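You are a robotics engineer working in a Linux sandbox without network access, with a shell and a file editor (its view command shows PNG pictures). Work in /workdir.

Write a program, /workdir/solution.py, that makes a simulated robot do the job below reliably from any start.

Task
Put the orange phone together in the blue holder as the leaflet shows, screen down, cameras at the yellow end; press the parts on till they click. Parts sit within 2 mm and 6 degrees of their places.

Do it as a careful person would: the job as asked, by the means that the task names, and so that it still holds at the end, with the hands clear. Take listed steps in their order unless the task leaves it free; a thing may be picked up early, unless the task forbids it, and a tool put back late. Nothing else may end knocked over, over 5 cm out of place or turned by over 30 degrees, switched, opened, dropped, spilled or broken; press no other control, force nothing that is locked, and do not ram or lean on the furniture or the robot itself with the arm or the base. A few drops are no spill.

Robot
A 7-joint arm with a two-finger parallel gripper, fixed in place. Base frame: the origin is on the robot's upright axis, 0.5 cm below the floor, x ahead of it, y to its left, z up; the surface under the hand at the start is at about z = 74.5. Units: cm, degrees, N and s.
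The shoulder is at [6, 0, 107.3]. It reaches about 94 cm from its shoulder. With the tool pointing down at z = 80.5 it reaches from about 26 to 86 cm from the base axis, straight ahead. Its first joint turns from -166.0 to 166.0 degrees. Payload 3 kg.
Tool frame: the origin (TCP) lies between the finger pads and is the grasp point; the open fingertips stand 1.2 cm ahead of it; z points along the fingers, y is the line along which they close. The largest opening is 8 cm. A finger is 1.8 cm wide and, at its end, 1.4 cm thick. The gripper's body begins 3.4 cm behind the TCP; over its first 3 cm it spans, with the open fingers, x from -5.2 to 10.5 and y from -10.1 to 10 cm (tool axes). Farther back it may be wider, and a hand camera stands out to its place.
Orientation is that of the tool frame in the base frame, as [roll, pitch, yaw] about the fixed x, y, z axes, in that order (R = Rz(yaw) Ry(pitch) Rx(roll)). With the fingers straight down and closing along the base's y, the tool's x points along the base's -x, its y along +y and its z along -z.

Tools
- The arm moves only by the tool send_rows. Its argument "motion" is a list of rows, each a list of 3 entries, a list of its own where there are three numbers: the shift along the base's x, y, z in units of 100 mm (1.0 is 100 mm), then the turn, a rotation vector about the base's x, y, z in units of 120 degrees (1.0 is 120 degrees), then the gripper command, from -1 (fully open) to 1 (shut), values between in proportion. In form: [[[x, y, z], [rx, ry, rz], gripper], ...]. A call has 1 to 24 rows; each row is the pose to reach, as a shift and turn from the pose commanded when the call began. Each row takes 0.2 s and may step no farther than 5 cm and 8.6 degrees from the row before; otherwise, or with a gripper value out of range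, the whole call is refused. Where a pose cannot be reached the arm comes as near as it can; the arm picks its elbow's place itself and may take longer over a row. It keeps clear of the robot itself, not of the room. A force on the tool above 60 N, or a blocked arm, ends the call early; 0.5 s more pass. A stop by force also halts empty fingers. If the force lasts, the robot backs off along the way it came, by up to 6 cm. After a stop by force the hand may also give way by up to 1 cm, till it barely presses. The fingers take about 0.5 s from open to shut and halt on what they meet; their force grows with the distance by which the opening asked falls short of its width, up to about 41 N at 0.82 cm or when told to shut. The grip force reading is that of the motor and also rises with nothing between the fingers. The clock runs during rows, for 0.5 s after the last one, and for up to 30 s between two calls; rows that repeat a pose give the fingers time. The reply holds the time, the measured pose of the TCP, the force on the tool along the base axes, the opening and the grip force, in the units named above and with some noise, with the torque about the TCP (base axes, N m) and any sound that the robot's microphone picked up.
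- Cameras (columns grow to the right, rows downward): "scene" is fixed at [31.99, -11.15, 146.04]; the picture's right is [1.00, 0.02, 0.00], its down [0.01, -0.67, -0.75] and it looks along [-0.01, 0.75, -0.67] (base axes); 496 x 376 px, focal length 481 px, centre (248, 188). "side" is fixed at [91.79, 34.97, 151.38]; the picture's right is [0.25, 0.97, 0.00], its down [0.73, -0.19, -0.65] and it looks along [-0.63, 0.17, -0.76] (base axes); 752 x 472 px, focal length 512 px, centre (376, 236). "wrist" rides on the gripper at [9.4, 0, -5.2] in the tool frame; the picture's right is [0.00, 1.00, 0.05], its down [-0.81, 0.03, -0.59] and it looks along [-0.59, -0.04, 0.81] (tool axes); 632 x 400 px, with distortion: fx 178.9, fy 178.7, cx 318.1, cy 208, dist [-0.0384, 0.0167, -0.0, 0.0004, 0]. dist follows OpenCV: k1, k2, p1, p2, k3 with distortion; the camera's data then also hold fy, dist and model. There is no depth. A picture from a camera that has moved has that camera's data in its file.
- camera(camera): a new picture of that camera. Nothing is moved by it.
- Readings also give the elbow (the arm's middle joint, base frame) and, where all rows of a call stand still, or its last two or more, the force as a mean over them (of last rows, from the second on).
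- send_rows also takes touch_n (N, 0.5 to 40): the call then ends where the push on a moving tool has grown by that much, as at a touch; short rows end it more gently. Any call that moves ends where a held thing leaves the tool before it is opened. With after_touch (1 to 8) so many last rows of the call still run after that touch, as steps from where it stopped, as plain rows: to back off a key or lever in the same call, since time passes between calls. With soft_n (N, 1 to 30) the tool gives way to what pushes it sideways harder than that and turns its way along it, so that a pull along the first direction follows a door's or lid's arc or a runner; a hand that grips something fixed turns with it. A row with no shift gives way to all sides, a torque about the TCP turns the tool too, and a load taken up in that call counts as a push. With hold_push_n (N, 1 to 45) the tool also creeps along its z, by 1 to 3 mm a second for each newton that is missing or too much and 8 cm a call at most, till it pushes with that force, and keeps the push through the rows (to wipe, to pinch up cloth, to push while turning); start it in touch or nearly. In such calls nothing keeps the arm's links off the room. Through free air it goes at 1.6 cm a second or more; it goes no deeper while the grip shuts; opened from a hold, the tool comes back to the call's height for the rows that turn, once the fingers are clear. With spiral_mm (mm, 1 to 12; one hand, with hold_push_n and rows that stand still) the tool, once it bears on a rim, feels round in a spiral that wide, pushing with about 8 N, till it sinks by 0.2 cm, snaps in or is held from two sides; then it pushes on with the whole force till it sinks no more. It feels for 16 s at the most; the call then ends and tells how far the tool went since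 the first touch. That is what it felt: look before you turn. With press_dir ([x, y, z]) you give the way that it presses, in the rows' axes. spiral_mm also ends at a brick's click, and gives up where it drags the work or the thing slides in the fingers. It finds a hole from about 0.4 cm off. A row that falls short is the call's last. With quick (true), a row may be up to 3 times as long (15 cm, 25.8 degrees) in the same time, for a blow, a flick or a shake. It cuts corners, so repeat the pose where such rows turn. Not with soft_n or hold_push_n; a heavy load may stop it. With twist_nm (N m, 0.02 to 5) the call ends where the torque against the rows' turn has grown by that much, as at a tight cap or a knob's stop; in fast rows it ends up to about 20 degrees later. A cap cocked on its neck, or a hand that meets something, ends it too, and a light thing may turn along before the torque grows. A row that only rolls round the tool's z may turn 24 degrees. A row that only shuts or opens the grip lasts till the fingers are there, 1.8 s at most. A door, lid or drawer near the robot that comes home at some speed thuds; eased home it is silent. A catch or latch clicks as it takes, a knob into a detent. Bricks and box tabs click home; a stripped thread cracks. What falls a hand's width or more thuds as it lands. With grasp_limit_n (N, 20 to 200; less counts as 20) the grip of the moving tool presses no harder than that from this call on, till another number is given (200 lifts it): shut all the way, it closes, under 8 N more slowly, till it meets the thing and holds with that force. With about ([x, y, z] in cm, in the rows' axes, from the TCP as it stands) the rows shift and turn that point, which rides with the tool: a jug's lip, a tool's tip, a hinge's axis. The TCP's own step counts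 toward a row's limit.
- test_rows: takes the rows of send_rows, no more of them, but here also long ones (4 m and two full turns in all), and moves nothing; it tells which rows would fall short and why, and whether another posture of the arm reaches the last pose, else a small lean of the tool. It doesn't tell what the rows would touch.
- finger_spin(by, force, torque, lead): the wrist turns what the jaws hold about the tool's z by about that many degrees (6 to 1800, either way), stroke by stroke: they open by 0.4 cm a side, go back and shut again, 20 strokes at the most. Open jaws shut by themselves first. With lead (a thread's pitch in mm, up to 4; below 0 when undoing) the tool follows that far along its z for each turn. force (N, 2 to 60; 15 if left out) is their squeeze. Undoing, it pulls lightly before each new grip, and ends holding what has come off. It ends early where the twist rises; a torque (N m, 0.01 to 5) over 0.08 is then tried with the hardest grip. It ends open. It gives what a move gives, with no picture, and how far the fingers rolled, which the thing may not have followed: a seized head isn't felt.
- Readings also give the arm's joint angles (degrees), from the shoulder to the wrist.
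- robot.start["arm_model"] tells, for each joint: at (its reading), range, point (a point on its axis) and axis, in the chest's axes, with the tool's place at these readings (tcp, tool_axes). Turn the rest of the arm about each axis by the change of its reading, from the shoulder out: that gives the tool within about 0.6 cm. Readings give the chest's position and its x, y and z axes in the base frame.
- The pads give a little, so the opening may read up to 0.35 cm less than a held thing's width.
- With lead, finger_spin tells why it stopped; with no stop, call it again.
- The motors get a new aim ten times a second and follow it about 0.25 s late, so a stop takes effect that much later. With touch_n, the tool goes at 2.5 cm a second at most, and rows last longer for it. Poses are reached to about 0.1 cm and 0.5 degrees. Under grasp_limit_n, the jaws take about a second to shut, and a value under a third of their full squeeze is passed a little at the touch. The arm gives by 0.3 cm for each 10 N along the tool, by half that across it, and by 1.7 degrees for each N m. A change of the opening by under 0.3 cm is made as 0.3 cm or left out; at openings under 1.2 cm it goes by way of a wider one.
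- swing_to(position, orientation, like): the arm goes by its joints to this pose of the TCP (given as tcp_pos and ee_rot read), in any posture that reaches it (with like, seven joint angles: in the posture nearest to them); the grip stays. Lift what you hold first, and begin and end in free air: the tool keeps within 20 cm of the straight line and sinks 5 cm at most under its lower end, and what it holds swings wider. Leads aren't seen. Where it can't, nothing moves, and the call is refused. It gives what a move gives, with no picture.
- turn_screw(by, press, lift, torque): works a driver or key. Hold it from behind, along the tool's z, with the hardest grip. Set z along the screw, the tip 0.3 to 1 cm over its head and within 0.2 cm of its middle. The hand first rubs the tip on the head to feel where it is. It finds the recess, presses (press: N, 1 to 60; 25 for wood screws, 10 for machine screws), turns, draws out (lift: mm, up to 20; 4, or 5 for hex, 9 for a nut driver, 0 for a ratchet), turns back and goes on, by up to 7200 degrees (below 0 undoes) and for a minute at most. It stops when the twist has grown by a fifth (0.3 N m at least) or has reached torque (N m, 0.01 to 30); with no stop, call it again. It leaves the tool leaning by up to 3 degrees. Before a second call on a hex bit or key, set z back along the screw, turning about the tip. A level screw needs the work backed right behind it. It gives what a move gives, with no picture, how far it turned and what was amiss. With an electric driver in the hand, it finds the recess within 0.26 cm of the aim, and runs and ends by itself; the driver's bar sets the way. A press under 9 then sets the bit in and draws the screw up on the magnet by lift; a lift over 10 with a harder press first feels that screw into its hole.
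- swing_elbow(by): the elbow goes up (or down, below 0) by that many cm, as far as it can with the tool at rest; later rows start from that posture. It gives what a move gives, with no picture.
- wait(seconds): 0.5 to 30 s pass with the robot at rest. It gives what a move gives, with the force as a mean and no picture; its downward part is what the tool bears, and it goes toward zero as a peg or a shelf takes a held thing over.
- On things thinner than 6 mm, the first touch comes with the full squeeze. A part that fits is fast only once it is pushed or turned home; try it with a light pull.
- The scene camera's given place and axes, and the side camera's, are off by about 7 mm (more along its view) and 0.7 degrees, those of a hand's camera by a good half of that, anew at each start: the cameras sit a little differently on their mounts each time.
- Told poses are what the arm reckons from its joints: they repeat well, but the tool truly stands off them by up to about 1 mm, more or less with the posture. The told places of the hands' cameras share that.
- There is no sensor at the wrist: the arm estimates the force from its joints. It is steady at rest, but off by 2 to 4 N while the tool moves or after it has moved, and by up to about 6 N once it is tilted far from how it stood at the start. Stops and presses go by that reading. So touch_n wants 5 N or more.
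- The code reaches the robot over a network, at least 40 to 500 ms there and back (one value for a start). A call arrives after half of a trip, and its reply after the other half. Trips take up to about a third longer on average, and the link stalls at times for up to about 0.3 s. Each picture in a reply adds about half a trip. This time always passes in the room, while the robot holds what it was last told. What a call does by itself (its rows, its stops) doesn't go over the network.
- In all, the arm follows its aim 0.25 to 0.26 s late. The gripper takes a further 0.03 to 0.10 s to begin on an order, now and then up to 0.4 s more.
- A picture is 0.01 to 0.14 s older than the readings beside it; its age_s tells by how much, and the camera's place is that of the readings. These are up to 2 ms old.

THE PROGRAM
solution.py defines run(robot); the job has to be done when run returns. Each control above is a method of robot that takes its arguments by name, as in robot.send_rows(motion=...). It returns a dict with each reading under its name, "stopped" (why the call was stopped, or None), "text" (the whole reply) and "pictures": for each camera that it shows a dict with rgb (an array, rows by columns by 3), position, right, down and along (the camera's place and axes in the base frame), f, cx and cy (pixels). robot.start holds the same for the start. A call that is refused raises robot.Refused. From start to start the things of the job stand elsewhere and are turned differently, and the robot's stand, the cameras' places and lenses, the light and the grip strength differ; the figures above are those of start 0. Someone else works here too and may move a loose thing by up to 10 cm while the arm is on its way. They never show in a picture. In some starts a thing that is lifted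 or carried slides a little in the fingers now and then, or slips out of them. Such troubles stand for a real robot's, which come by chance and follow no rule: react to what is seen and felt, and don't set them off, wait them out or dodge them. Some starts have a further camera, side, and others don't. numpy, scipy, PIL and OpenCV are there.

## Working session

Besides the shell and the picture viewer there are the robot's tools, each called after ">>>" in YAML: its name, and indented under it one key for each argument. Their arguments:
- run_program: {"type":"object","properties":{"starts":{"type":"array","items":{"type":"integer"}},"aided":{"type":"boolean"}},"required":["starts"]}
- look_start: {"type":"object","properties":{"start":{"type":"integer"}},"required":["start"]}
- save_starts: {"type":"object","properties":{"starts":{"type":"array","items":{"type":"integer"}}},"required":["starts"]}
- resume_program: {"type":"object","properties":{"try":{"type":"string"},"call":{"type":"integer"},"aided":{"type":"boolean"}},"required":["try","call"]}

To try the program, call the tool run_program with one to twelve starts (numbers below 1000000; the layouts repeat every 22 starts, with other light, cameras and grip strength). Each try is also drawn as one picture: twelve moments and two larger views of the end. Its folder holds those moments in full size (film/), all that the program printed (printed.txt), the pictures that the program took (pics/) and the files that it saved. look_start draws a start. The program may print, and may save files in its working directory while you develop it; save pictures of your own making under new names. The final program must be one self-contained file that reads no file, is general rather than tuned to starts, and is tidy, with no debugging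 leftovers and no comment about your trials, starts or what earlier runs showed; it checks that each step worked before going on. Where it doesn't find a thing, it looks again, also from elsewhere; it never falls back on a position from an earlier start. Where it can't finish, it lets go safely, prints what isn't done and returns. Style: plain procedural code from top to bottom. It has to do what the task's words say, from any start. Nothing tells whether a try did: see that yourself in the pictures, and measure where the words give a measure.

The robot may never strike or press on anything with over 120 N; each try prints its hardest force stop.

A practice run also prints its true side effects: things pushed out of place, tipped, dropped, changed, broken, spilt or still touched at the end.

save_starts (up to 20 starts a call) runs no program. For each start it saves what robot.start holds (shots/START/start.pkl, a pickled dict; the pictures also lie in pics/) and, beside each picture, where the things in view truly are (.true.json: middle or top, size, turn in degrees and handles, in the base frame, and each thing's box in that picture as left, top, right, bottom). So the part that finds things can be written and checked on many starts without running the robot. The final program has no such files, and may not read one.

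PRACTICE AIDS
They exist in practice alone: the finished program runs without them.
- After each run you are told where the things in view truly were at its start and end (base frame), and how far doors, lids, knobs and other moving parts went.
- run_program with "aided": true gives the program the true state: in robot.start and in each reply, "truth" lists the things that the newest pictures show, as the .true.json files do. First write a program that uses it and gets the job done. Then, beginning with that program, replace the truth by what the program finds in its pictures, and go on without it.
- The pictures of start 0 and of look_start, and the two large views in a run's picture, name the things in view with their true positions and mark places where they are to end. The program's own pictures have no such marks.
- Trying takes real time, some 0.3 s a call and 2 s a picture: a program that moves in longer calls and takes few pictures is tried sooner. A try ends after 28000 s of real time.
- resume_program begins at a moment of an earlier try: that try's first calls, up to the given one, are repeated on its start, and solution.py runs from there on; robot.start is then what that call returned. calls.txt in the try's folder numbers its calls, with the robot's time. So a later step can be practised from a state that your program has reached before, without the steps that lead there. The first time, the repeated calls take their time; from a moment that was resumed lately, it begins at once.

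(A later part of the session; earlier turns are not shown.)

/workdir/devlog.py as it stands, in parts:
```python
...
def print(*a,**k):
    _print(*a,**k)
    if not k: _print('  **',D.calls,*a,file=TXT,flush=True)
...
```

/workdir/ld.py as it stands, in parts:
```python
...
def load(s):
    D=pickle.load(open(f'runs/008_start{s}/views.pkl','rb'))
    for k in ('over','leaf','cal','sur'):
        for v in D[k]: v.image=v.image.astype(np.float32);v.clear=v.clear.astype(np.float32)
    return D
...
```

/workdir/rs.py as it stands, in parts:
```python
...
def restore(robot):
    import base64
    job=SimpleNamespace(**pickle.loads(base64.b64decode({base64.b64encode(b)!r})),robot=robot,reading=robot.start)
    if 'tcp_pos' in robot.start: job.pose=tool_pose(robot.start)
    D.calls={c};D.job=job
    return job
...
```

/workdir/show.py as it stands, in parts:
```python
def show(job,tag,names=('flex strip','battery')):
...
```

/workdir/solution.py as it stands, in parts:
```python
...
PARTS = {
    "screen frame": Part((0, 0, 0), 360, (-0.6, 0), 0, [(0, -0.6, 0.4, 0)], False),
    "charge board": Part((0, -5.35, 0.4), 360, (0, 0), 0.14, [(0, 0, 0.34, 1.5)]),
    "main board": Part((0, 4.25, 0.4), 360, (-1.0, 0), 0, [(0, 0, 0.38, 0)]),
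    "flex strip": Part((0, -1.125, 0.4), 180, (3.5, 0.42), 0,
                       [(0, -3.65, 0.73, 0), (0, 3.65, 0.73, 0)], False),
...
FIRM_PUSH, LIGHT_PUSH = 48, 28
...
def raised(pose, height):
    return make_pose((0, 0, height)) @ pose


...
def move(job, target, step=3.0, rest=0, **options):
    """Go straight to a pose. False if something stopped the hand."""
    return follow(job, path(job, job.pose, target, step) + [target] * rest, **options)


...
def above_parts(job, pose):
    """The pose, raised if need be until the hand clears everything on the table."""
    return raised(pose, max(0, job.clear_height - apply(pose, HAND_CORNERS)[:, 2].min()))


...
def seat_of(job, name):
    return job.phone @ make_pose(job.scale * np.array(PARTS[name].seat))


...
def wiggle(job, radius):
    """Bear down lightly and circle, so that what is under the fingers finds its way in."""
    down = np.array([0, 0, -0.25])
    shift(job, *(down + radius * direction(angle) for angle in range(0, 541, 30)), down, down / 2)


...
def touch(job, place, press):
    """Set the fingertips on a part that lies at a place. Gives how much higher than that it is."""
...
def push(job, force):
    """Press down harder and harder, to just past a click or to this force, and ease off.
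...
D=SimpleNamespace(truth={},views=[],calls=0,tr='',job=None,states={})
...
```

```bash
cd /workdir && cat src/1_head.py src/4_vision.py src/6_setup.py
```

```text
"""Put the orange phone together in the blue holder, in the order of the leaflet.

Lengths are in cm, angles in degrees, forces in N. A pose is a 4 x 4 matrix.
"""
from collections import namedtuple
from functools import lru_cache
from itertools import product
from types import SimpleNamespace

import cv2
import numpy as np
from scipy import fft, ndimage
from scipy.optimize import least_squares
from scipy.spatial.transform import Rotation

# ---------------------------------------------------------------------------
# What the things look like
# ---------------------------------------------------------------------------
# A drawing is a list of level patches at nominal size, painted in order; the first is the
# outline. x runs across the phone, y toward its camera end, z up from the part's underside.
# A patch with a wall is the top of a block that high. Only sharp patches are used to measure.

Patch = namedtuple("Patch", "x y width length radius z colour wall sharp", defaults=(0, True))

BLACK, DARK, GREY, STEEL, WHITE = ((v, v, v) for v in (25, 50, 100, 140, 205))
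GREEN, BLUE, NAVY = (50, 105, 60), (40, 70, 135), (25, 30, 75)
GOLD, YELLOW, AMBER = (190, 155, 70), (205, 175, 25), (200, 135, 20)
ORANGE, RUST, COPPER, RED = (205, 100, 25), (164, 80, 20), (190, 115, 65), (185, 45, 35)


def disc(x, y, diameter, z, colour, wall=0, sharp=True):
    return Patch(x, y, diameter, diameter, diameter / 2, z, colour, wall, sharp)


def socket(x, y, width, length):
    """A socket of the main board: bright rim, dark floor and gold contact."""
    return [Patch(x, y, width + 0.3, length + 0.3, 0, 0.3, STEEL, sharp=False),
            Patch(x, y, width + 0.1, length + 0.1, 0, 0.24, DARK, sharp=False),
            Patch(x, y, 0.58 * width, 0.16, 0, 0.24, GOLD)]


SHELL_HOLES = (Patch(-0.99, 5.52, 3.0, 1.45, 0.3, 1.15, DARK), disc(0, 2.55, 1.0, 1.15, GREY))

DRAWINGS = {
    "holder": (
        Patch(0, 0, 8.7, 17.8, 0.8, -1.5, BLUE, 0.6, False),
        Patch(0, 8.25, 7.6, 0.9, 0.2, -1.5, YELLOW, sharp=False),
        disc(-4.78, 0, 0.76, -1.78, WHITE),
        disc(4.78, 0, 0.76, -1.78, WHITE),
        Patch(0, 0, 4.48, 12.8, 0.3, 0, DARK),
        Patch(0, 7.2, 4.0, 0.7, 0, 0.5, YELLOW, sharp=False)),
    "screen frame": (
        Patch(0, 0, 6.0, 13.6, 0.9, 0.4, DARK, 0.4, False),
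        Patch(0, 0, 5.65, 13.15, 0.8, 0.4, STEEL, sharp=False),
        Patch(0, -1.08, 5.5, 6.1, 0, 0.6, DARK, sharp=False),
        Patch(0, -1.08, 5.65, 4.2, 0, 0.4, STEEL, sharp=False),
        Patch(0, -1.08, 5.2, 5.8, 0, 0.4, GREY, sharp=False),
        Patch(-1.65, -1.08, 1.515, 5.225, 0, 0.4, WHITE),
        Patch(1.65, -1.08, 1.515, 5.225, 0, 0.4, WHITE),
        Patch(0, -1.08, 1.17, 5.86, 0, 0.4, DARK),
        Patch(-0.95, 3.94, 1.8, 1.92, 0.2, 0.4, COPPER),
        disc(1.055, 5.66, 0.43, 0.4, DARK)),
    "charge board": (
        Patch(0, 0, 5.4, 2.2, 0.5, 0.24, BLUE, 0.24),
        disc(-1.525, -0.27, 1.5, 0.34, STEEL),
        disc(-1.525, -0.27, 1.3, 0.34, BLUE),
        Patch(1.56, -0.28, 1.9, 1.7, 0, 0.34, STEEL, sharp=False),
        Patch(1.56, -0.28, 1.7, 1.5, 0, 0.34, BLUE, sharp=False),
        Patch(0, 0.65, 1.4, 0.65, 0, 0.3, NAVY, sharp=False),
        Patch(0, 0.65, 0.72, 0.16, 0, 0.24, GOLD),
        Patch(0, -0.77, 0.85, 0.65, 0, 0.57, STEEL, sharp=False)),
    "main board": (
        Patch(0, 0, 5.4, 4.4, 0.5, 0.24, GREEN, 0.24),
        *socket(-1.72, 1.22, 1.3, 1.3), *socket(-0.15, 1.22, 1.1, 1.1),
        *socket(1.68, 1.22, 1.5, 0.9), *socket(-1.11, -0.5, 2.4, 1.4),
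        *socket(1.415, -0.5, 1.6, 1.4),
        Patch(0, -1.8, 1.45, 0.7, 0, 0.3, BLACK, sharp=False),
        Patch(0, -1.8, 0.72, 0.16, 0, 0.24, GOLD)),
    "flex strip": (
        Patch(0, 0, 1.1, 6.0, 0, 0.06, AMBER),
        Patch(0, 3.2, 1.1, 0.5, 0, 0.7, AMBER, sharp=False),
        Patch(0, -3.2, 1.1, 0.5, 0, 0.7, AMBER, sharp=False),
        Patch(0, 3.65, 1.24, 0.5, 0, 0.72, STEEL, 0.3),
        Patch(0, -3.65, 1.24, 0.5, 0, 0.72, STEEL, 0.3)),
    "earpiece": (
        Patch(0, 0, 1.5, 0.9, 0, 0.42, BLACK, 0.42),
        Patch(0, 0, 1.22, 0.58, 0.24, 0.44, WHITE),
        Patch(0, 0, 0.9, 0.36, 0, 0.44, STEEL, sharp=False)),
    "memory module": (
        Patch(0, 0, 1.6, 1.4, 0, 0.36, STEEL, 0.36),
        *[Patch(x, y, 0.11, 0.3, 0, 0.36, BLACK) for x in (-0.4, 0, 0.4) for y in (-0.3, 0.3)]),
    "heat spreader": (
        Patch(0, 0, 2.4, 1.4, 0, 0.3, COPPER, 0.3),),
    "small camera": (
        Patch(0, 0, 1.1, 1.1, 0, 0.42, STEEL, 0.42, False),
        Patch(0, 0, 1.0, 1.0, 0.1, 0.46, GOLD),
        disc(0, 0, 0.68, 0.58, BLACK, 0.12),
        disc(0, 0, 0.45, 0.6, NAVY, sharp=False)),
    "large camera": (
        Patch(0, 0, 1.3, 1.3, 0, 0.42, STEEL, 0.42, False),
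        Patch(0, 0, 1.2, 1.2, 0.15, 0.46, DARK),
        disc(0, 0, 0.6, 0.6, NAVY)),
    "loudspeaker": (
        Patch(0, 0, 1.6, 1.4, 0, 0.48, WHITE, 0.48),
        Patch(0, 0, 1.24, 1.04, 0.31, 0.5, DARK),
        Patch(0, 0, 0.81, 0.62, 0.28, 0.52, STEEL)),
    "vibration motor": (
        disc(0, 0, 1.2, 0.42, STEEL, 0.42, False),
        disc(0, 0, 0.9, 0.45, RED)),
    "battery": (
        Patch(0, 0, 5.16, 5.76, 0, 0.56, YELLOW, 0.56),
        Patch(0, -0.085, 5.16, 5.16, 0, 0.56, WHITE),
        *[Patch(*mark, 0, 0.56, STEEL, sharp=False) for mark in (
            (0.3, -2.1, 0.85, 0.7), (1.55, -1.92, 0.8, 0.8), (0, 0.58, 2.4, 0.3),
            (-1.85, 0.58, 0.7, 0.4), (-1.45, 2.2, 1.4, 0.2), (1.35, 2.2, 1.4, 0.2))]),
    "charging coil": (
        Patch(0, 0, 5.56, 4.0, 0.1, 0.44, BLACK),
        disc(0, 0, 3.52, 0.45, COPPER),
        disc(0, 0, 1.45, 0.45, BLACK)),
    "back shell": (
        Patch(0, 0, 6.0, 13.6, 0.9, 1.15, RUST, 1.0),
        Patch(0, 0, 5.94, 13.54, 0.87, 1.15, ORANGE), *SHELL_HOLES),
    "fingerprint reader": (
        disc(0, 0, 1.4, 0.36, STEEL, 0.2, False),
        disc(0, 0, 1.12, 0.38, BLACK)),
    "lens cover": (
        Patch(0, 0, 3.5, 2.0, 0.5, 0.38, BLACK, 0.22),
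        *[disc(x, 0, d, 0.41, colour) for x in (-0.785, 0.785)
          for d, colour in ((1.02, STEEL), (0.83, NAVY))]),
}
HOLDER_STOPS = (*[Patch(x, y, 0.6, 1.3, 0, 0.5, BLUE) for x in (-3.4, 3.4) for y in (-5, 5)],
                Patch(0, -7.2, 4.0, 0.7, 0, 0.5, BLUE))


# ---------------------------------------------------------------------------
# Finding and measuring things in pictures
# ---------------------------------------------------------------------------

def camera_pose(picture):
    pose = make_pose(picture["position"])
    axes = np.column_stack([picture[key] for key in ("right", "down", "along")])
    pose[:3, :3] = Rotation.from_matrix(axes).as_matrix()
    return pose


def make_view(picture, correction):
    """A picture ready to measure in; correction is the error of the camera's told pose."""
    told = camera_pose(picture)
    return SimpleNamespace(
        image=cv2.GaussianBlur(np.float32(picture["rgb"]), (0, 0), 0.6),
        clear=np.ones(picture["rgb"].shape[:2], np.float32),
        unknown=np.ones(picture["rgb"].shape[:2], np.float32),
        told=told, pose=told @ correction,
        focal=np.array([picture["f"], picture.get("fy", picture["f"])]),
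        centre=np.array([picture["cx"], picture["cy"]]),
        distortion=np.array(picture.get("dist", np.zeros(5)), float))


def project(view, points, camera=None):
    """The pixels of base-frame points; far outside the picture for those that can't be seen."""
    camera = view.pose if camera is None else camera
    local = (points - camera[:3, 3]) @ camera[:3, :3]
    x, y = (np.clip(local[..., i] / np.maximum(local[..., 2], 1e-3), -3, 3) for i in (0, 1))
    k1, k2, p1, p2, k3 = view.distortion
    corner = 1.7 * np.sum((view.centre / view.focal) ** 2)      # the lens model ends there
    r2 = np.minimum(x * x + y * y, corner)
    gain = 1 + r2 * (k1 + r2 * (k2 + r2 * k3))
    u = x * gain + 2 * p1 * x * y + p2 * (r2 + 2 * x * x)
    v = y * gain + 2 * p2 * x * y + p1 * (r2 + 2 * y * y)
    return np.stack([u, v], -1) * view.focal + view.centre


def rays(view, pixels):
    """The base-frame directions in which these pixels look."""
    flat = cv2.undistortPoints(((pixels - view.centre) / view.focal)[:, None], np.eye(3),
                               view.distortion)[:, 0]
    return unit(np.column_stack([flat, np.ones(len(flat))]) @ view.pose[:3, :3].T)


def sample(image, pixels, method=cv2.INTER_LINEAR):
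    return cv2.remap(image, np.float32(pixels), None, method)


def hide_box(view, pose, low, high):
    """Mark the pixels that a box covers as not to be used."""
    grid = np.meshgrid(*np.linspace(low, high, 5).T)
    pixels = project(view, apply(pose, np.stack(grid, -1).reshape(-1, 3)))
    cv2.fillConvexPoly(view.clear, cv2.convexHull(np.int32(np.round(pixels))), 0)


def rule_out(view, points):
    """Mark the pixels round these points: what is there is known not to be an overturned part."""
    for point in points:
        radius = 0.45 * view.focal[0] / np.linalg.norm(point - view.pose[:3, 3])
        cv2.circle(view.unknown, np.int32(np.round(project(view, point))), round(radius), 0, -1)


def outline(patch, spacing):
    """Points round a patch, and the outward normal at each."""
    points, normals = [], []
    half = np.array([patch.width, patch.length]) / 2 - patch.radius
    for side in range(4):
        out, along = direction(90 * side), direction(90 * side + 90)
        depth, span = half[side % 2], half[1 - side % 2]
        count = int(2 * span / spacing)
        for step in np.arange(count) - (count - 1) / 2:
            points.append(out * (depth + patch.radius) + along * step * spacing)
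            normals.append(out)
        count = round(np.pi / 2 * patch.radius / spacing)
        for step in np.arange(count) + 0.5:
            normals.append(direction(90 * (side + step / count)))
            points.append(out * depth + along * span + patch.radius * normals[-1])
    return np.array(points) + (patch.x, patch.y, patch.z), np.array(normals)


def paint(patches, points):
    """The colour of a drawing at these points; zero where it has none."""
    colours = np.zeros(points.shape[:-1] + (3,), np.float32)
    for patch in patches:
        half = np.array([patch.width, patch.length]) / 2 - patch.radius
        beyond = np.maximum(np.abs(points[..., :2] - (patch.x, patch.y)) - half, 0)
        colours[np.linalg.norm(beyond, axis=-1) <= patch.radius] = patch.colour
    return colours


def shades(rgb):
    """Log brightness and two hue channels, which change little with the light."""
    red, green, blue = np.moveaxis(np.log(np.maximum(rgb, 0) + 20), -1, 0)
    return np.stack([(red + green + blue) / 3, 1.4 * (red - green),
                     0.6 * (red + green) - 1.2 * blue], -1)


def edge_field(image):
    """For each pixel the direction of the edge there, as a doubled angle; short where faint."""
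    dx, dy = (cv2.Sobel(image, cv2.CV_32F, *order) / 8 for order in ((1, 0), (0, 1)))
    xx, yy, xy = (dx * dx).sum(-1), (dy * dy).sum(-1), (dx * dy).sum(-1)
    return np.stack([xx - yy, 2 * xy]) / (xx + yy + 0.003)


def square_grid(radius, cell):
    steps = np.arange(-round(radius / cell), round(radius / cell) + 1) * cell
    x, y = np.meshgrid(steps, steps)
    return np.stack([x, y, 0 * x], -1)


@lru_cache(None)
def drawing_of(name, way):
    """The drawing of a thing that lies this way up. All faces but the top are plain."""
    (body, *rest), (_, (width, length, height)) = DRAWINGS[name], lying(name, way)
    if way == UPRIGHT:
        return DRAWINGS[name]
    if way != UPSIDE_DOWN:
        return (Patch(0, 0, width, length, 0, height, body.colour),)
    blocks = [patch for patch in rest if patch.wall and not paint([body], np.array(patch[:2])).any()]
    holes = [patch for patch in rest if patch in SHELL_HOLES]
    return tuple(patch._replace(y=-patch.y, z=height - patch.z + patch.wall, wall=0, sharp=True)
                 for patch in (body, *blocks, *holes))


def face_of(drawing):
    """The middle of the face on which most of a drawing's pattern lies."""
    return np.array([0, 0, next(patch.z for patch in drawing if patch.sharp)])


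def radius_of(name):
    return np.hypot(DRAWINGS[name][0].width, DRAWINGS[name][0].length) / 2


def size_of(name):
    """The size of the box round a part."""
    return np.max([(2 * abs(patch.x) + patch.width, 2 * abs(patch.y) + patch.length, patch.z)
                   for patch in DRAWINGS[name]], 0)


def lying(name, turn, scale=1.0):
    """For a part that is turned over like this: its pose on the ground, and its size as it lies."""
    size = scale * size_of(name)
    turned = np.abs(apply(make_pose(turn=turn), size))
    return make_pose((0, 0, turned[2] / 2), turn) @ make_pose((0, 0, -size[2] / 2)), turned


def ways_to_lie(name):
    """The ways up in which a part can rest and that can be told apart."""
    return [way for way in WAYS_UP[:4] if lying(name, way)[1][2] < 4
            and (way != UPSIDE_DOWN or len(DRAWINGS[name]) > 1)]


def period_of(name, way):
    """The turn after which a thing that lies this way up looks the same again."""
    if way not in FLAT_WAYS:
        return 180
    return PARTS[name].period if name in PARTS else 360


def way_up(pose):
    """Which of the ways to lie a part is nearest to."""
    return max(WAYS_UP, key=lambda turn: make_pose(turn=turn)[2, :3] @ pose[2, :3])


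@lru_cache(None)
def templates(name, way):
    """The cell size at which a thing is searched for, and its looks at every turn."""
    radius = radius_of(name)
    cell = 0.07 if radius < 1.5 else 0.12 if radius < 4 else 0.22
    grid = square_grid(1.3 * radius + 2 * cell, cell)
    size = len(grid)
    fine = square_grid((3 * size - 1) / 2 * cell / 3, cell / 3)
    period = period_of(name, way)
    looks = []
    for yaw in np.arange(0, period, 10 if radius < 2.5 else 5):
        colours = paint(drawing_of(name, way), apply(level_pose((0, 0, 0), -yaw), fine))
        inside = np.float32(colours.any(-1))
        colours[inside == 0] = GREY
        inside, colours = (cv2.resize(cv2.GaussianBlur(image, (0, 0), 1.5), (size, size),
                                      interpolation=cv2.INTER_AREA) for image in (inside, colours))
        body, reach = np.float32(inside > 0.7), np.float32(inside > 0.01)
        tones = shades(colours)
        edges = edge_field(tones) * reach
        tones[..., 0] -= tones[body > 0, 0].mean()
        tones = np.moveaxis(tones, -1, 0) * body
        layers = [*edges / np.linalg.norm(edges), *tones / np.linalg.norm(tones), reach, body]
        looks.append((wrap(yaw, period), np.float16(layers)))
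    return cell, looks


def search(view, name, scale, plane, radius, way=UPRIGHT, turn=90):
    """The best match (score up to 1, pose) for a thing that lies in the x-y plane of a pose.

    It is within radius of that pose and, lengthwise, turned from it by no more than turn.
    """
    drawing, (cell, looks) = drawing_of(name, way), templates(name, way)
    margin = looks[0][1].shape[-1] // 2
< truncated lines 333-424 >
...s, limit):
    """Errors whose squares grow only slowly beyond the limit, so that strays count little."""
    return np.sign(errors) * limit * np.sqrt(np.log1p((errors / limit) ** 2))


def fit(views, drawing, scale, guess, freedom, reaches=(4, 2.5, 1.5, 1.5)):
    """Fit a drawing to the views. Gives the share of its edges that agree, and its pose.

    freedom tells how far the pose may be from the guess: x, y, z and the turns about them.
    """
    def pose_at(change):
        return guess @ make_pose(*np.split(change * freedom, 2))

    def errors(change):
        pose = pose_at(change)
        return np.concatenate([soften(edge_errors(edges, scale, pose), reach / 4) * edges.weight
                               for edges in found] + [change])

    change = np.zeros(6)
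    for reach in reaches:
        found = [find_edges(view, drawing, scale, pose_at(change), reach) for view in views]
        change = least_squares(errors, change, max_nfev=15).x
    return agreeing_share(found, scale, pose_at(change)), pose_at(change)


def fit_camera(views, name, scale, guess):
    """Fit the camera's correction and the kit's scale to views of a level thing of known height.

    Gives the share of edges that agree, the scale, the thing's pose and the correction.
    """
    def solution(change):
        shift, turn, (x, y, yaw), (growth,) = np.split(change, (3, 6, 9))
        return (scale + 0.05 * growth, guess @ level_pose((x, y, 0), 5 * yaw),
                make_pose(shift, 0.4 * turn))

    def errors(change):
        size, pose, correction = solution(change)
        return np.concatenate([
            soften(edge_errors(edges, size, pose, edges.view.told @ correction), reach / 4)
            * edges.weight for edges in found] + [change])

    drawing, found = DRAWINGS[name], []
    for view in views:
        matches = [search(view, name, scale, raised(guess, height), 3, turn=15)
                   for height in np.arange(-2.5, 2.6, 0.5)]
        share, pose = max((fit([view], drawing, scale, pose, (0.5, 0.5, 0.5, 0.3, 0.3, 4))
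                           for _, pose in matches), key=first)
        if share > 0.55:
            found.append(find_edges(view, drawing, scale, pose, 2))
    change = np.zeros(10)
    for reach in (40, 4, 2.5, 1.5, 1.5):
        change = least_squares(errors, change, max_nfev=20).x
        size, pose, correction = solution(change)
        for view in views:
            view.pose = view.told @ correction
        found = [find_edges(view, drawing, size, pose, min(reach, 4)) for view in views]
    return agreeing_share(found, size, pose), size, pose, correction


def meeting_depth(base, ray, other):
    """How far along a ray it passes nearest to another one that starts base away from it."""
    across = np.cross(ray, other)
    return (np.cross(base, other) * across).sum(-1) / ((across ** 2).sum(-1) + 1e-9)


def stereo_points(view, other):
    """The base-frame places of the spots that can be recognised in both views."""
    spots, marks = zip(*(cv2.SIFT_create(contrastThreshold=0.02).detectAndCompute(
        np.uint8(v.image.mean(-1).clip(0, 255)), np.uint8(v.clear)) for v in (view, other)))
    if min(map(len, spots)) < 2:
        return np.zeros((0, 3))
    pairs = np.array([(a.queryIdx, a.trainIdx) for a, b in cv2.BFMatcher().knnMatch(*marks, k=2)
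                      if a.distance < 0.7 * b.distance], int).reshape(-1, 2)
    if not len(pairs):
        return np.zeros((0, 3))
    a, b = (rays(v, cv2.KeyPoint_convert(found))[index]
            for v, found, index in zip((view, other), spots, pairs.T))
    base = other.pose[:3, 3] - view.pose[:3, 3]
    depth = meeting_depth(base, a, b)
    meet = (np.abs(unit(np.cross(a, b)) @ base) < 0.25) & (depth > 12) & (depth < 70)
    return (view.pose[:3, 3] + depth[:, None] * a)[meet]


@lru_cache(None)
def face_model(name):
    """A grid of points on a part's top, which of them belong to it, and its shades there."""
    grid = square_grid(1.3 * radius_of(name), radius_of(name) / 40)
    grid[..., 2] = paint([patch._replace(colour=patch.z) for patch in DRAWINGS[name]], grid)[..., 0]
    colours = paint(DRAWINGS[name], grid)
    return grid, cv2.erode(np.float32(colours.any(-1)), None), shades(colours)


def likeness(view, name, scale, pose):
    """How well the pattern on a part's top agrees with a view, from -1 to 1."""
    grid, inside, drawn = face_model(name)
    pixels = project(view, apply(pose, grid * scale))
    weight = inside * sample(view.clear, pixels)

    def details(tones):
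        fine, coarse = (cv2.GaussianBlur(tones * weight[..., None], (0, 0), blur)
                        / (cv2.GaussianBlur(weight, (0, 0), blur)[..., None] + 1e-6) for blur in (1, 6))
        return unit(((fine - coarse) * weight[..., None]).ravel())

    return details(drawn) @ details(shades(sample(view.image, pixels)))


def search_both(views, name, way, scale, plane, radius, turn=90):
    """Search two views. Gives the mean score, and each match moved to where the two rays meet."""
    face, eyes = scale * face_of(drawing_of(name, way)), [view.pose[:3, 3] for view in views]
    scores, poses = zip(*(search(view, name, scale, plane, radius, way, turn) for view in views))
    ray, other = (unit(apply(pose, face) - eye) for pose, eye in zip(poses, eyes))
    meeting = eyes[0] + meeting_depth(eyes[1] - eyes[0], ray, other) * ray
    if (abs(unit(np.cross(ray, other)) @ (eyes[1] - eyes[0])) < 0.3 + 0.1 * radius_of(name)
            and abs(meeting[2] - apply(plane, face)[2]) < 3):
        poses = [make_pose(meeting - apply(pose, face)) @ pose for pose in poses]
    return np.mean(scores), poses[::1 if scores[0] > scores[1] else -1]


def find_tilt(views, name, way, scale, pose):
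    """Tilt a match this way and that for as long as it gets better."""
    for step in (16, 16, 12, 8, 4):
        planes = [pose] + [pose @ make_pose(turn=step * direction(yaw)) for yaw in range(0, 360, 60)]
        _, (pose, _) = max((search_both(views, name, way, scale, plane, 0.4 + 0.1 * radius_of(name), 10)
                            for plane in planes), key=first)
    return pose


def locate(views, name, way, scale, centre, tilted):
    """The best match in two views for a part that lies this way up, level or tilted, near a point.

    Gives its merit, which also counts the pattern on the top, a confidence up to 1, and the pose
    of the plane on which it rests.
    """
    _, guesses = search_both(views, name, way, scale, level_pose(centre), 2.5)
    if tilted:
        guesses = [find_tilt(views, name, way, scale, guesses[0])] * 2
    matches = [search(view, name, scale, guess, 0.8, way) for view, guess in zip(views, guesses)]
    changes = [np.eye(4)]
    if way not in FLAT_WAYS or PARTS[name].period == 360:
        changes += [level_pose((0, 0, 0), 180)]
    if DRAWINGS[name][0].length > 4 * DRAWINGS[name][0].width:
        changes += [level_pose((0, along, 0)) for along in (-0.4, 0.4)]
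    tilt, results = 10 if tilted else 1, []
    for (score, guess), change in product(matches, changes):
        share, pose = fit(views, drawing_of(name, way), scale, guess @ change, (0.3, 0.3, 0.3, tilt, tilt, 6))
        part = pose @ lying(name, way, scale)[0]
        pattern = sum(likeness(view, name, scale, part) - 0.2 for view in views
                      if relative(part, view.pose)[2, 3] > 1) / 2
        if len(DRAWINGS[name]) == 1:
            pattern = 0.15 * (way == UPRIGHT)
        results.append(((score + share) / 2 + pattern, (score + share) / 2, pose))
    return max(results, key=first)


# ---------------------------------------------------------------------------
# Getting to know the workplace
# ---------------------------------------------------------------------------

def begin(robot):
    start = robot.start
    pose = tool_pose(start)
    return SimpleNamespace(
        robot=robot, reading=start, pose=pose, opening=FULL_OPENING, holding=None,
        shoulder=np.add(start["chest position"], start["arm_model"]["point"][0]),
        camera=relative(pose, camera_pose(start["pictures"]["wrist"]))[:3, 3],
        correction=np.eye(4), white_balance=np.ones(3, np.float32), scale=1.0,
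        table=TABLE_HEIGHT, clear_height=TABLE_HEIGHT + 8, leaflet=None, holder=None, phone=None,
        places={}, posts={}, mounted=[], blocked=[], clicks=0, catches=0)


def find_holder(job):
    """Find the holder in the fixed cameras' pictures, then face it and find it again."""
    middle = job.shoulder + (40, 35, TABLE_HEIGHT + PAD_ABOVE_TABLE - job.shoulder[2])
    _, guess = max((search(make_view(picture, np.eye(4)), "holder", 1, level_pose(middle), 50)
                    for picture in job.robot.start["pictures"].values()), key=first)
    for turn in (0, -25, 25, -50, 50):
        heading = np.clip(bearing(job, guess[:3, 3]) + turn, -30, 85)
        lookout = hand_pose(job.shoulder + 50 * direction(heading) - (0, 0, 5), heading)
        job.reading = job.robot.swing_to(
            position=list(lookout[:3, 3]), like=[heading, 0, 0, 130, 0, 50, 0],
            orientation=list(Rotation.from_matrix(lookout[:3, :3]).as_euler("xyz", degrees=True)))
        job.pose = tool_pose(job.reading)
        ahead = np.append((job.shoulder + 65 * direction(heading))[:2], middle[2])
        score, job.holder = search(take_view(job), "holder", 1, level_pose(ahead), 30)
        if score > 0.45:
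            return
    raise Trouble("the holder was not found")


def find_leaflet(job):
    """Find the plane of the leaflet, which stands behind the holder, and the colour of white."""
    heading = yaw_of(job.holder) + 90
    views = look_at(job, job.holder[:3, 3], heading, 10, 22, (-7, 0, 7))
    if not views:
        raise Trouble("the holder is out of reach")
    pixels = np.concatenate([view.image[view.clear > 0] for view in views])
    paleness = pixels.min(1)
    job.white_balance = 170 / np.median(pixels[paleness >= np.percentile(paleness, 92)], 0)
    _, job.holder = search(views[1], "holder", 1, job.holder, 6)
    points = np.concatenate([stereo_points(*pair) for pair in zip(views, views[1:])])
    points = apply(np.linalg.inv(job.holder), points)
    points = points[(points[:, 1] > 8) & (points[:, 2] > 1)]
    most, leaflet = 12, make_pose((0, 10, 0), (60, 0, 0))
    for yaw, slope in product(range(-45, 46), range(52, 76)):
        plane = level_pose((0, 0, 0), yaw) @ make_pose(turn=(slope, 0, 0))
        local = points @ plane[:3, :3]
        near = np.abs(local[:, 2, None] - local[:, 2]) < 0.4
        if near.sum(1).max(initial=0) > most:
            local = local[near[near.sum(1).argmax()]]
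            most, leaflet = len(local), plane @ make_pose((local.min(0) + local.max(0)) / 2)
    foot = -(leaflet[2, 3] + PAD_ABOVE_TABLE) / leaflet[2, 1]
    job.leaflet = job.holder @ leaflet @ make_pose((0, foot, 0.8))


def feel_holder(job):
    """Measure the height of the holder's pad with the fingertips."""
    job.opening = 0
    pose = fingertip_pose(job, apply(job.holder, (0, -2, 0)), yaw_of(job.holder))
    travel(job, pose)
    for _ in range(4):
        feel_down(job, raised(pose, -3))
        height = job.pose[2, 3] - pose[2, 3]
        sunk = push(job, 8)
        if sunk < 0.2:
            job.holder = raised(job.holder, height - sunk)
            job.clear_height = job.holder[2, 3] + 2.7
            return
    raise Trouble("the holder was not felt")


def calibrate(job, name, guess):
    """Measure the camera's error and the kit's scale on a thing of known height; give its pose."""
    heading, views = yaw_of(guess) + 90, []
    for extra in (0, 2):
        for turn, back, height, aside in ((0, 8, 9, -3), (0, 8, 16, 4), (-85, 4, 11, 0),
                                          (-85, 10, 10, 0), (85, 4, 11, 0), (85, 10, 10, 0)):
            views += look_at(job, apply(guess, (0, -1, 0)), heading + turn,
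                             back + extra, height + extra, (aside,))
        share, scale, pose, correction = fit_camera(views, name, job.scale, guess)
        if share > 0.5:
            job.scale, job.correction = scale, correction
            job.table = job.holder[2, 3] - scale * PAD_ABOVE_TABLE
            job.camera = relative(job.pose, views[-1].pose)[:3, 3]
            return pose
    raise Trouble(f"the camera could not be checked on the {name}")


def table_spots(job, height):
    """Points at this height above the table, near enough together to see all of it."""
    z = job.scale * (height - PAD_ABOVE_TABLE)
    rows = [[(x, y, z) for x in range(-36, 37, 12)] for y in (-17, -5, 7)]
    return apply(job.holder, rows[0] + rows[1][::-1] + rows[2])


def covers(job, name, pose, point):
    """Whether a point is within the outline of a thing."""
    edge = DRAWINGS[name][0]
    x, y, _ = np.abs(apply(np.linalg.inv(pose), point))
    return x < job.scale * edge.width / 2 + 0.7 and y < job.scale * edge.length / 2 + 0.7


def known_tops(job, name):
    """The middles of the posts and of the other loose parts."""
    return ([pose[:3, 3] for pose in job.posts.values()]
            + [apply(pose, face_of(drawing)) for pose, drawing in other_parts(job, name)])


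def sightings(job, spot, wanted, known=()):
    """Look at a spot and give the best match (confidence, name, pose) for each part and way up."""
    found = []
    for view in look_at(job, spot, yaw_of(job.holder) + 90, 9, 16):
        size = job.scale * np.array([3.6, 7.6, 0])
        hide_box(view, job.holder, -size - (0, 0, 1.5), size + (0, 0, 0.5))
        hide_box(view, job.leaflet, (-LEAFLET_HALF_WIDTH, 1, -1), (LEAFLET_HALF_WIDTH, 10, -1))
        rule_out(view, known)
        for name, way in wanted:
            score, pose = search(view, name, job.scale, level_pose(spot), 10, way)
            share, pose = fit([view], drawing_of(name, way), job.scale, pose,
                              (0.3, 0.3, 0.1, 1, 1, 6))
            found.append(((2 * score + share) / 3 - PLAIN_DOUBT * (way != UPRIGHT), name,
                          pose @ lying(name, way, job.scale)[0]))
    return found


def credit(sighting):
    """How far to trust a sighting: a small or plain drawing also fits bits of other parts."""
    confidence, name, _ = sighting
    plain = sum(patch.sharp for patch in DRAWINGS[name]) == 1
    return confidence + 0.03 * radius_of(name) - 2 * PLAIN_DOUBT * plain


def survey(job):
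    """Look the table over and note where each part lies."""
    found = [sighting for spot in table_spots(job, POSTS_ABOVE_TABLE)
             for sighting in sightings(job, spot, [(name, UPRIGHT) for name in PARTS])]
    for confidence, name, pose in sorted(found, key=credit, reverse=True):
        taken = any(covers(job, *place, pose[:3, 3]) for place in job.places.items())
        if name not in job.places and not taken and confidence > 0.4:
            job.places[name] = pose
            job.posts[name] = level_pose((*pose[:2, 3], job.table + job.scale * POSTS_ABOVE_TABLE),
                                         yaw_of(pose))
```

```bash
cd /workdir && cat devlog.py mr.sh show.py mk.sh f.sh; ls; ls tries 2>/dev/null | tail -20
```

```text
# ---- development logging ----
import pickle, time
LOG=[];TXT=open('log.txt','w')
def say(*a): print(*a,file=TXT,flush=True)
def pk(v): return SimpleNamespace(**dict(vars(v),unknown=None,image=cv2.imencode('.png',np.clip(v.image,0,255).astype(np.uint8))[1],clear=np.packbits(v.clear>0)))
def keep(job,tag,views,**k): LOG.append(dict(tag=tag,views=[pk(v) for v in views],scale=job.scale,tool=job.pose,phone=job.phone,mounted=list(job.mounted),truth=D.truth,call=D.calls,**k));return len(LOG)-1
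def mm(a): return ' '.join('%.1f'%(10*x) for x in a)
def ps(P): return '(%.2f %.2f %.2f) %.1f'%(*P[:3,3],yaw_of(P))
def tru(name):
    t=[t for n,t in D.truth.items() if all(w in n for w in name.split())]
    return ' T%s %.0f/%.0f z%s'%(t[0]['centre'][:2],t[0]['yaw'],t[0]['tilt'],t[0]['foot_top_z']) if t else ''
D=SimpleNamespace(truth={},views=[],calls=0,tr='',job=None,states={})
def hook(f):
    old=globals()[f.__name__[2:]]
    globals()[f.__name__[2:]]=lambda *a,**k:f(old,*a,**k)
@hook
def h_take_view(old,job):
    v=old(job);D.views.append(v);D.views=D.views[-14:];return v
@hook
def h_send(old,job,steps,**k):
    old(job,steps,**k);t=job.reading['text'];D.job=job;D.gf=getattr(D,'gf',[])[-4:]+[(job.reading['opening'],job.reading['grasp_force'])]
    x=[l[:60] for l in t.split('\n') if l.startswith('heard') or 'reach' in l or (l.startswith('stopped') and 'as much as' not in l)]
    if x: say('    !',D.calls,x,ps(job.pose))
    D.tr+=' %.0f/%.0f:%.1f'%(job.reading['contact_force'][2],np.dot(job.reading['contact_force'],direction(bearing(job,job.pose[:3,3]))),(job.pose[2,3]-getattr(D,'z',0))*10)
@hook
def h_fit_camera(old,views,name,scale,guess):
    r=old(views,name,scale,guess);say('cal',keep(D.job,'c '+name,views,name=name,pose=r[2]),name,'%.2f s=%.4f'%r[:2],ps(r[2]),r[3][:3,3].round(2),turn_between(np.eye(4),r[3]).round(2),'f',views[0].focal[0]);return r
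@hook
def h_explanations(old,job,views,name,ways,centre,tilted):
    r=old(job,views,name,ways,centre,tilted);D.iv=views,centre
    D.ex+=''.join(' %s%s%.2f/%.2f'%('UDxy'[WAYS_UP.index(w)],'~'*tilted,m,c) for w,(m,c,_) in zip(ways,r));return r
@hook
def h_inspect(old,job,name,guess):
    D.ex='';D.iv=[],None;r=old(job,name,guess);m,t=miss_of(job,name,r[1])
    say('  loc',keep(job,'l '+name,D.iv[0],name=name,pose=r[1],args=(job.scale,D.iv[1])),D.ex,ps(r[1]),'tilt %.0f'%np.degrees(np.arccos(np.clip(r[1][2,2],-1,1))),('miss '+mm(m)+' %.1f'%t) if np.linalg.norm(m)<3 else '',tru(name));return r
@hook
def h_measure_phone(old,job,name):
    P=job.phone
    try: return old(job,name)
    finally: d=relative(P,job.phone);say('  phone',keep(job,'p '+name,D.views[-2:],name=name,pose=seat_of(job,name)),mm(d[:2,3]),'%.2f'%yaw_of(d),'share %.2f'%D.share)
@hook
def h_fit(old,*a):
    r=old(*a);D.share=r[0];return r
@hook
def h_sightings(old,job,spot,*a):
    r=old(job,spot,*a)
    if r: i=keep(job,'s '+r[0][1],D.views[-1:],name=r[0][1],pose=max(r,key=first)[2],spot=spot,holder=job.holder)
    if 0<len(r)<6: say('  sight',i,*['%.2f (%.1f %.1f)'%(c,*P[:2,3]) for c,_,P in r])
    return r
@hook
def h_survey(old,job):
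    old(job);say('survey',{n:ps(p) for n,p in job.places.items()});say('leaflet',ps(relative(job.holder,job.leaflet)))
@hook
def h_take(old,job,plan):
    D.plan=plan;D.before=None
    try: D.plan=old(job,plan);D.before=take_view(job);return D.plan
    finally: say('  take',D.calls,'off',mm((job.pose-plan.pick)[:3,3]),'open %.2f/%.2f'%(job.reading['opening'],plan.width),'lean %.0f wrist %.0f'%(tilt_of(plan.pick),wrist_turn(job,plan.pick)));D.tp=job.pose
@hook
def h_put_in(old,job,name,plan):
    before,after=D.before,take_view(job)
    a=fit([before],DRAWINGS[name],job.scale,D.tp@plan.held,(.02,.2,.02,2,.5,2));b=fit([after],DRAWINGS[name],job.scale,job.pose@plan.held,(.02,.2,.02,2,.5,2))
    o=''
    for (q,P),T in ((a,D.tp),(b,job.pose)): d=relative(T@plan.held,P);o+=' | %.2f y%.1f r%.1f'%(q,10*d[1,3],turn_between(np.eye(4),d)[0])
    say('  hand',keep(job,'h '+name,[before,after],name=name,pose=job.pose@plan.held,poses=[D.tp@plan.held,job.pose@plan.held],held=plan.held),o,ps(job.pose@plan.held),tru(name))
    return old(job,name,plan)
@hook
def h_let_go(old,job):
    say('  letgo',D.calls,mm(job.phone[:3,:3].T@(job.pose-D.plan.put)[:3,3]),job.reading['contact_force']);D.gf=[];old(job);say('   gf',D.gf)
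@hook
def h_touch(old,job,*a):
    r=old(job,*a);say('  touch',D.calls,mm([r]),'lean %.0f'%tilt_of(job.pose));return r
@hook
def h_nudge(old,job,*a):
    D.tr='';old(job,*a);say('  nudge',D.calls,D.tr)
_print=print
def print(*a,**k):
    _print(*a,**k)
    if not k: _print('  **',D.calls,*a,file=TXT,flush=True)
@hook
def h_wiggle(old,job,*a):
    z=job.pose[2,3];old(job,*a);say('  wiggle',a,mm([job.pose[2,3]-z]))
@hook
def h_fingertip_pose(old,*a):
    r=old(*a);D.z=r[2,3];D.fp=r;return r
@hook
def h_push(old,job,*a):
    D.tr='';z=job.pose[2,3];r=old(job,*a);say('  push',D.calls,D.tr);return r
@hook
def h_find(old,job,name):
    D.states[D.calls]=(D.calls,pickle.dumps({k:v for k,v in vars(job).items() if k not in('robot','reading')}));return old(job,name)
@hook
def h_mount(old,job,name):
    say('==',name,'call',D.calls,'t',job.reading['t']);D.states[name]=(D.calls,pickle.dumps({k:v for k,v in vars(job).items() if k not in('robot','reading')}))
    return old(job,name)
class Counting:
    def __init__(s,r): s.r=r;s.start=r.start;s.Refused=r.Refused
    def __getattr__(s,n):
        def f(**k):
            D.calls+=1;r=getattr(s.r,n)(**k)
            if n=='camera': D.truth={t['name']:t for t in r.get('truth') or []}
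            return r
        return f
@hook
def h_run(old,robot):
    try: (resume if 'resume' in globals() else old)(Counting(robot))
    finally: pickle.dump(LOG,open('log.pkl','wb'));pickle.dump(D.states,open('states.pkl','wb'));say('cpu',time.process_time())
@hook
def h_find(old,job,name):
    try: return old(job,name)
    except Trouble as t:
        if 'not found' in str(t): say('  LOST',name,tru(name));raise job.robot.Refused('lost')
        raise
@hook
def h_straighten(old,job,name):
    D.st=1
    try: old(job,name)
    finally: D.st=0
@hook
def h_locate(old,views,name,*a):
    r=old(views,name,*a)
    if getattr(D,'st',0):
        m,t=miss_of(D.job,name,r[2]);T=[t for n,t in D.truth.items() if all(w in n for w in name.split())];f=D.truth.get('screen frame')
        say('  seat %s: %.2f/%.2f'%(name,*r[:2]),mm(m),'%.1f'%t,*(['T',mm((np.subtract(T[0]['centre'],f['centre'])@D.job.phone[:3,:3]-D.job.scale*np.array(PARTS[name].seat))[:2]),wrap(T[0]['yaw']-f['yaw'],PARTS[name].period),T[0]['tilt']] if T and f else []))
    return r
@hook
def h_close_catches(old,job):
    c=D.calls;old(job)
    if D.calls>c: print('re-pressed',job.mounted[-1],job.catches-sum(PARTS[n].catch for n in job.mounted))
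# usage: sh mr.sh run key [count]  -> solution.py that resumes and mounts count parts
sh mk.sh && python rs.py "$1" "$2" >> solution.py && cat >> solution.py <<EOT
def resume(robot):
    job=restore(robot)
    if not hasattr(job,'table'):
        job.table=job.holder[2,3]-2.24*job.scale
    if not hasattr(job,'catches'): job.catches=sum(PARTS[n].catch for n in job.mounted)
    job.holding=None;job.blocked=getattr(job,'blocked',[])
    if not hasattr(job,'posts'): job.posts=dict(job.places)
    job.posts={n:level_pose((*p[:2,3],job.table+1.55*job.scale),yaw_of(p)) for n,p in job.posts.items()}
    for name in list(PARTS)[len(job.mounted):][:${3:-1}]: mount(job,name)
    move(job,raised(job.pose,10))
EOT
def show(job,tag,names=('flex strip','battery')):
    take_view(job);f=D.truth.get('screen frame');o=tag
    if f: o+=' F%s %s %.0f'%(f['centre'],f['foot_top_z'],f['tilt'])
    for n in names:
        t=[t for m,t in D.truth.items() if all(w in m for w in n.split())]
        if t and f:
            t=t[0];m=(np.subtract(t['centre'],f['centre'])@job.phone[:3,:3]-job.scale*np.array(PARTS[n].seat))[:2]
            o+=' | %s %s z%s %.0f/%.0f'%(n[:5],mm(m),mm(np.subtract(t['foot_top_z'],f['foot_top_z'][0]+job.scale*PARTS[n].seat[2])),wrap(t['yaw']-f['yaw'],PARTS[n].period),t['tilt'])
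    print(o,job.reading['contact_force'][2],job.catches)
cat src/[1-9]*.py > core.py; cat core.py devlog.py > solution.py; python -m pyflakes core.py 2>/dev/null; python -c "import core"
sec(){ awk "/^== $2/{p=1} /^== /&&!/^== $2/{p=0} p" runs/${1/:/_start}/log.txt | cut -c1-170 | head -${3:-40}; }
H.pkl
HP.pkl
a.py
an.py
b.py
ba.py
cal8.pkl
core.py
dev.py
devlog.py
e1.py
ex1.py
ex2.py
ex3.py
exl.py
exl2.py
exlib.py
f.sh
fin.py
fin2.py
ld.py
log.txt
meas.py
mk.sh
mont.py
mr.sh
p.py
pics
rs.py
runs
shots
show.py
sl.py
sm.py
so.py
solution.py
src
src_v1
start0
sub.py
t1.py
t10.py
t11.py
t12.py
t13.py
t14.py
t15.py
t16.py
t17.py
t18.py
t19.py
t2.py
t20.py
t21.py
t22.py
t23.py
t24.py
t25.py
t26.py
t27.py
t28.py
t29.py
t3.py
t4.py
t5.py
t6.py
t7.py
t8.py
t9.py
tr.py
v
```

```bash
cd /workdir && . ./f.sh; sec 040:66 battery 70; cat rs.py
```

```text
== battery call 641 t 911.0
  phone 72 0.3 0.1 0.10 share 0.54
  loc 73  U1.54/0.81 D0.43/0.42 (16.22 82.64 76.08) 158.0 tilt 0  
  take 657 off -0.5 0.1 0.2 open 5.40/5.48 lean 15 wrist 165
  letgo 662 -0.2 0.9 -0.3 [-0.2, 0.4, 0.6]
   gf [(6.59, 0.1), (6.59, 0.0)]
  phone 74 -0.3 -0.0 0.00 share 0.52
  loc 75  U1.48/0.75 D0.49/0.48 U~1.51/0.78 D~0.51/0.50 (31.00 48.94 74.45) -35.8 tilt 0  
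  take 677 off 0.6 0.3 0.1 open 5.40/5.48 lean 0 wrist -9
  hand 76  | 0.62 y0.3 r0.1 | 0.55 y1.0 r0.6 (35.43 65.17 78.85) -36.5 
  letgo 686 -0.2 0.5 -0.2 [1.3, -1.5, 3.9]
   gf [(6.59, 0.0), (6.59, 0.0)]
  phone 77 0.2 -0.5 0.03 share 0.44
  seat battery: 1.50/0.77 -0.2 1.1 -0.8 -0.5
  touch 695 0.1 lean 0
  push 703  9/-0:-0.1 17/-0:-0.3 25/2:-0.3 32/0:-0.5 40/0:-0.6 45/1:-0.7 49/-0:-0.7 2/-0:0.2
  touch 707 -0.4 lean 0
  push 715  9/-0:-0.6 16/-0:-0.7 21/3:-0.8 28/1:-0.9 38/-1:-1.0 43/-2:-1.1 49/-2:-1.1 2/-1:-0.3
  touch 719 0.6 lean 0
    ! 721 ['heard: snap'] (35.52 65.11 79.13) -126.2
    ! 723 ['heard: pop'] (35.51 65.10 79.19) -126.2
  push 723  9/-1:0.1 16/-1:-0.2 24/-1:-0.3 2/-2:0.4
  touch 726 0.6 lean 0
    ! 728 ['heard: snap'] (35.46 65.11 79.14) -126.5
    ! 730 ['heard: pop'] (35.44 65.10 79.19) -126.5
  push 730  8/-1:0.3 16/-1:-0.1 24/-1:-0.1 1/-1:0.4
  touch 733 0.6 lean 0
    ! 736 ['heard: snap'] (35.50 65.16 79.15) -126.0
    ! 738 ['heard: pop'] (35.47 65.17 79.20) -126.0
  push 738  8/-0:0.3 17/-0:0.2 24/-1:-0.0 32/-1:-0.0 2/-1:0.5
  touch 741 0.6 lean 0
    ! 743 ['heard: snap'] (35.43 65.12 79.14) -126.5
    ! 745 ['heard: pop'] (35.44 65.10 79.22) -126.5
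  push 745  8/-2:0.3 15/-1:-0.1 23/0:-0.1 2/-1:0.7
  touch 748 0.4 lean 0
    ! 750 ['heard: snap'] (35.45 65.10 79.15) -126.0
    ! 752 ['heard: pop'] (35.42 65.11 79.20) -126.0
  push 752  9/0:0.2 17/0:-0.0 25/0:-0.0 2/-0:0.5
  touch 756 -0.3 lean 0
  push 765  10/-0:-0.5 18/-1:-0.7 26/0:-0.9 35/-1:-1.2 41/-1:-1.3 45/-3:-1.4 47/-1:-1.4 51/-3:-1.5 2/-1:-0.3
  touch 769 -0.3 lean 0
  push 777  11/-1:-0.5 19/-1:-0.7 27/1:-0.8 34/-1:-0.7 42/-1:-0.8 46/-1:-0.9 49/-1:-0.9 2/-1:0.0
  touch 781 0.1 lean 0
  push 791  7/1:-0.1 14/1:-0.2 21/-0:-0.4 28/-1:-0.7 36/1:-0.8 41/1:-0.8 44/-1:-0.9 46/1:-0.9 49/1:-0.9 2/-0:-0.2
  touch 795 -0.0 lean 0
  push 805  8/-0:-0.2 14/-0:-0.4 22/-1:-0.5 29/2:-0.8 36/-1:-0.9 40/0:-1.0 44/-0:-1.0 46/1:-1.1 50/-1:-1.1 2/0:-0.3
  touch 809 -0.4 lean 0
  push 818  7/-1:-0.6 14/-1:-0.7 20/1:-0.8 29/1:-0.9 35/2:-1.0 41/1:-1.1 45/-0:-1.1 49/-0:-1.1 2/-1:-0.5
  touch 822 -0.4 lean 0
  push 831  8/-1:-0.5 15/-0:-0.6 22/0:-0.7 30/-0:-0.8 36/-1:-0.9 40/1:-0.9 45/1:-1.0 48/-1:-1.0 2/-2:-0.4
  touch 835 -0.1 lean 0
  push 845  9/-1:-0.3 16/-1:-0.4 23/2:-0.5 30/2:-0.7 37/-1:-0.8 41/1:-0.8 45/0:-0.9 47/-1:-0.9 49/2:-0.9 3/-1:-0.1
  touch 850 4.6 lean 0
  push 860  8/-1:4.3 13/0:3.7 22/-1:3.5 27/0:3.4 38/-2:3.2 41/-1:2.9 40/-1:2.8 45/1:2.7 49/-2:2.7 0/-2:4.3
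  touch 865 4.4 lean 0
  push 873  10/-1:4.2 18/-1:3.9 26/3:3.8 33/-1:3.6 42/-1:3.5 45/1:3.5 49/-1:3.5 3/-0:4.3
  ** 874 re-pressed battery -1
# usage: rs.py rundir partname  -> prints a prelude restoring job state
import sys,pickle,base64,glob
d=glob.glob('runs/'+sys.argv[1].replace(':','_start')+('' if ':' in sys.argv[1] else '*'))[0]
c,b=pickle.load(open(d+'/states.pkl','rb'))[int(sys.argv[2]) if sys.argv[2].isdigit() else sys.argv[2]]
print(f'''
def restore(robot):
    import base64
    job=SimpleNamespace(**pickle.loads(base64.b64decode({base64.b64encode(b)!r})),robot=robot,reading=robot.start)
    if 'tcp_pos' in robot.start: job.pose=tool_pose(robot.start)
    D.calls={c};D.job=job
    return job
''');print(d,'call',c,file=sys.stderr)
```

```bash
cd /workdir && python -c "
import pickle;print([k for k in pickle.load(open('runs/040_start66/states.pkl','rb'))])"; sed -n 720,728p runs/040_start66/calls.txt | cut -c1-200; cat sub.py
```

```text
['screen frame', 71, 92, 123, 'charge board', 144, 'main board', 187, 212, 'flex strip', 252, 292, 300, 331, 'earpiece', 340, 'memory module', 379, 'heat spreader', 423, 'large camera', 475, 'small camera', 516, 'loudspeaker', 557, 'vibration motor', 600, 637, 'battery', 645, 668, 'charging coil', 878, 'back shell', 914, 937, 'fingerprint reader', 975, 'lens cover', 1014]
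720 1032.1 s send_rows
721 1033.1 s send_rows
722 1034.1 s send_rows
723 1035.5 s send_rows
724 1036.7 s send_rows
725 1037.8 s send_rows
726 1040.5 s send_rows
727 1041.5 s send_rows
728 1042.5 s send_rows
def sub(f,a,b):
    import glob
    f=glob.glob('src/%s_*.py'%f)[0] if isinstance(f,int) else f
    s=open(f).read();assert s.count(a)==1,(f,a,s.count(a));open(f,'w').write(s.replace(a,b))
def fun(f,name,text):
    import glob,re
    f=glob.glob('src/%s_*.py'%f)[0];s=open(f).read()
    i=s.index('def %s('%name);m=re.search(r'\n\n\n(?=\S)',s[i:]);j=i+m.start() if m else len(s)-1
    open(f,'w').write(s[:i]+text.strip('\n')+s[j:] if text else s[:i]+s[j+3:])
```

```bash
cd /workdir && sh mr.sh 040:66 878 && cat show.py >> solution.py && cat >> solution.py <<'EOT'
def resume(robot):
    job=restore(robot);job.holding=None
    job.mounted=list(PARTS)[:12];job.catches=9;name='battery'
    def look(tag):
        job.opening=8;move(job,above_parts(job,raised(job.pose,1)),step=0.7);show(job,tag)
    look('start')
    for radius in (0.1,0.2):
        print('touch',touch(job,seat_of(job,name),PARTS[name].presses[-1]))
        wiggle(job,radius);print('w',job.catches,job.reading['contact_force'],job.pose[2,3]-D.z)
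        push(job,FIRM_PUSH)
        look('after %s'%radius)
        if job.catches==10: break
    move(job,raised(job.pose,10))
EOT
```

```text
runs/040_start66 call 878
```

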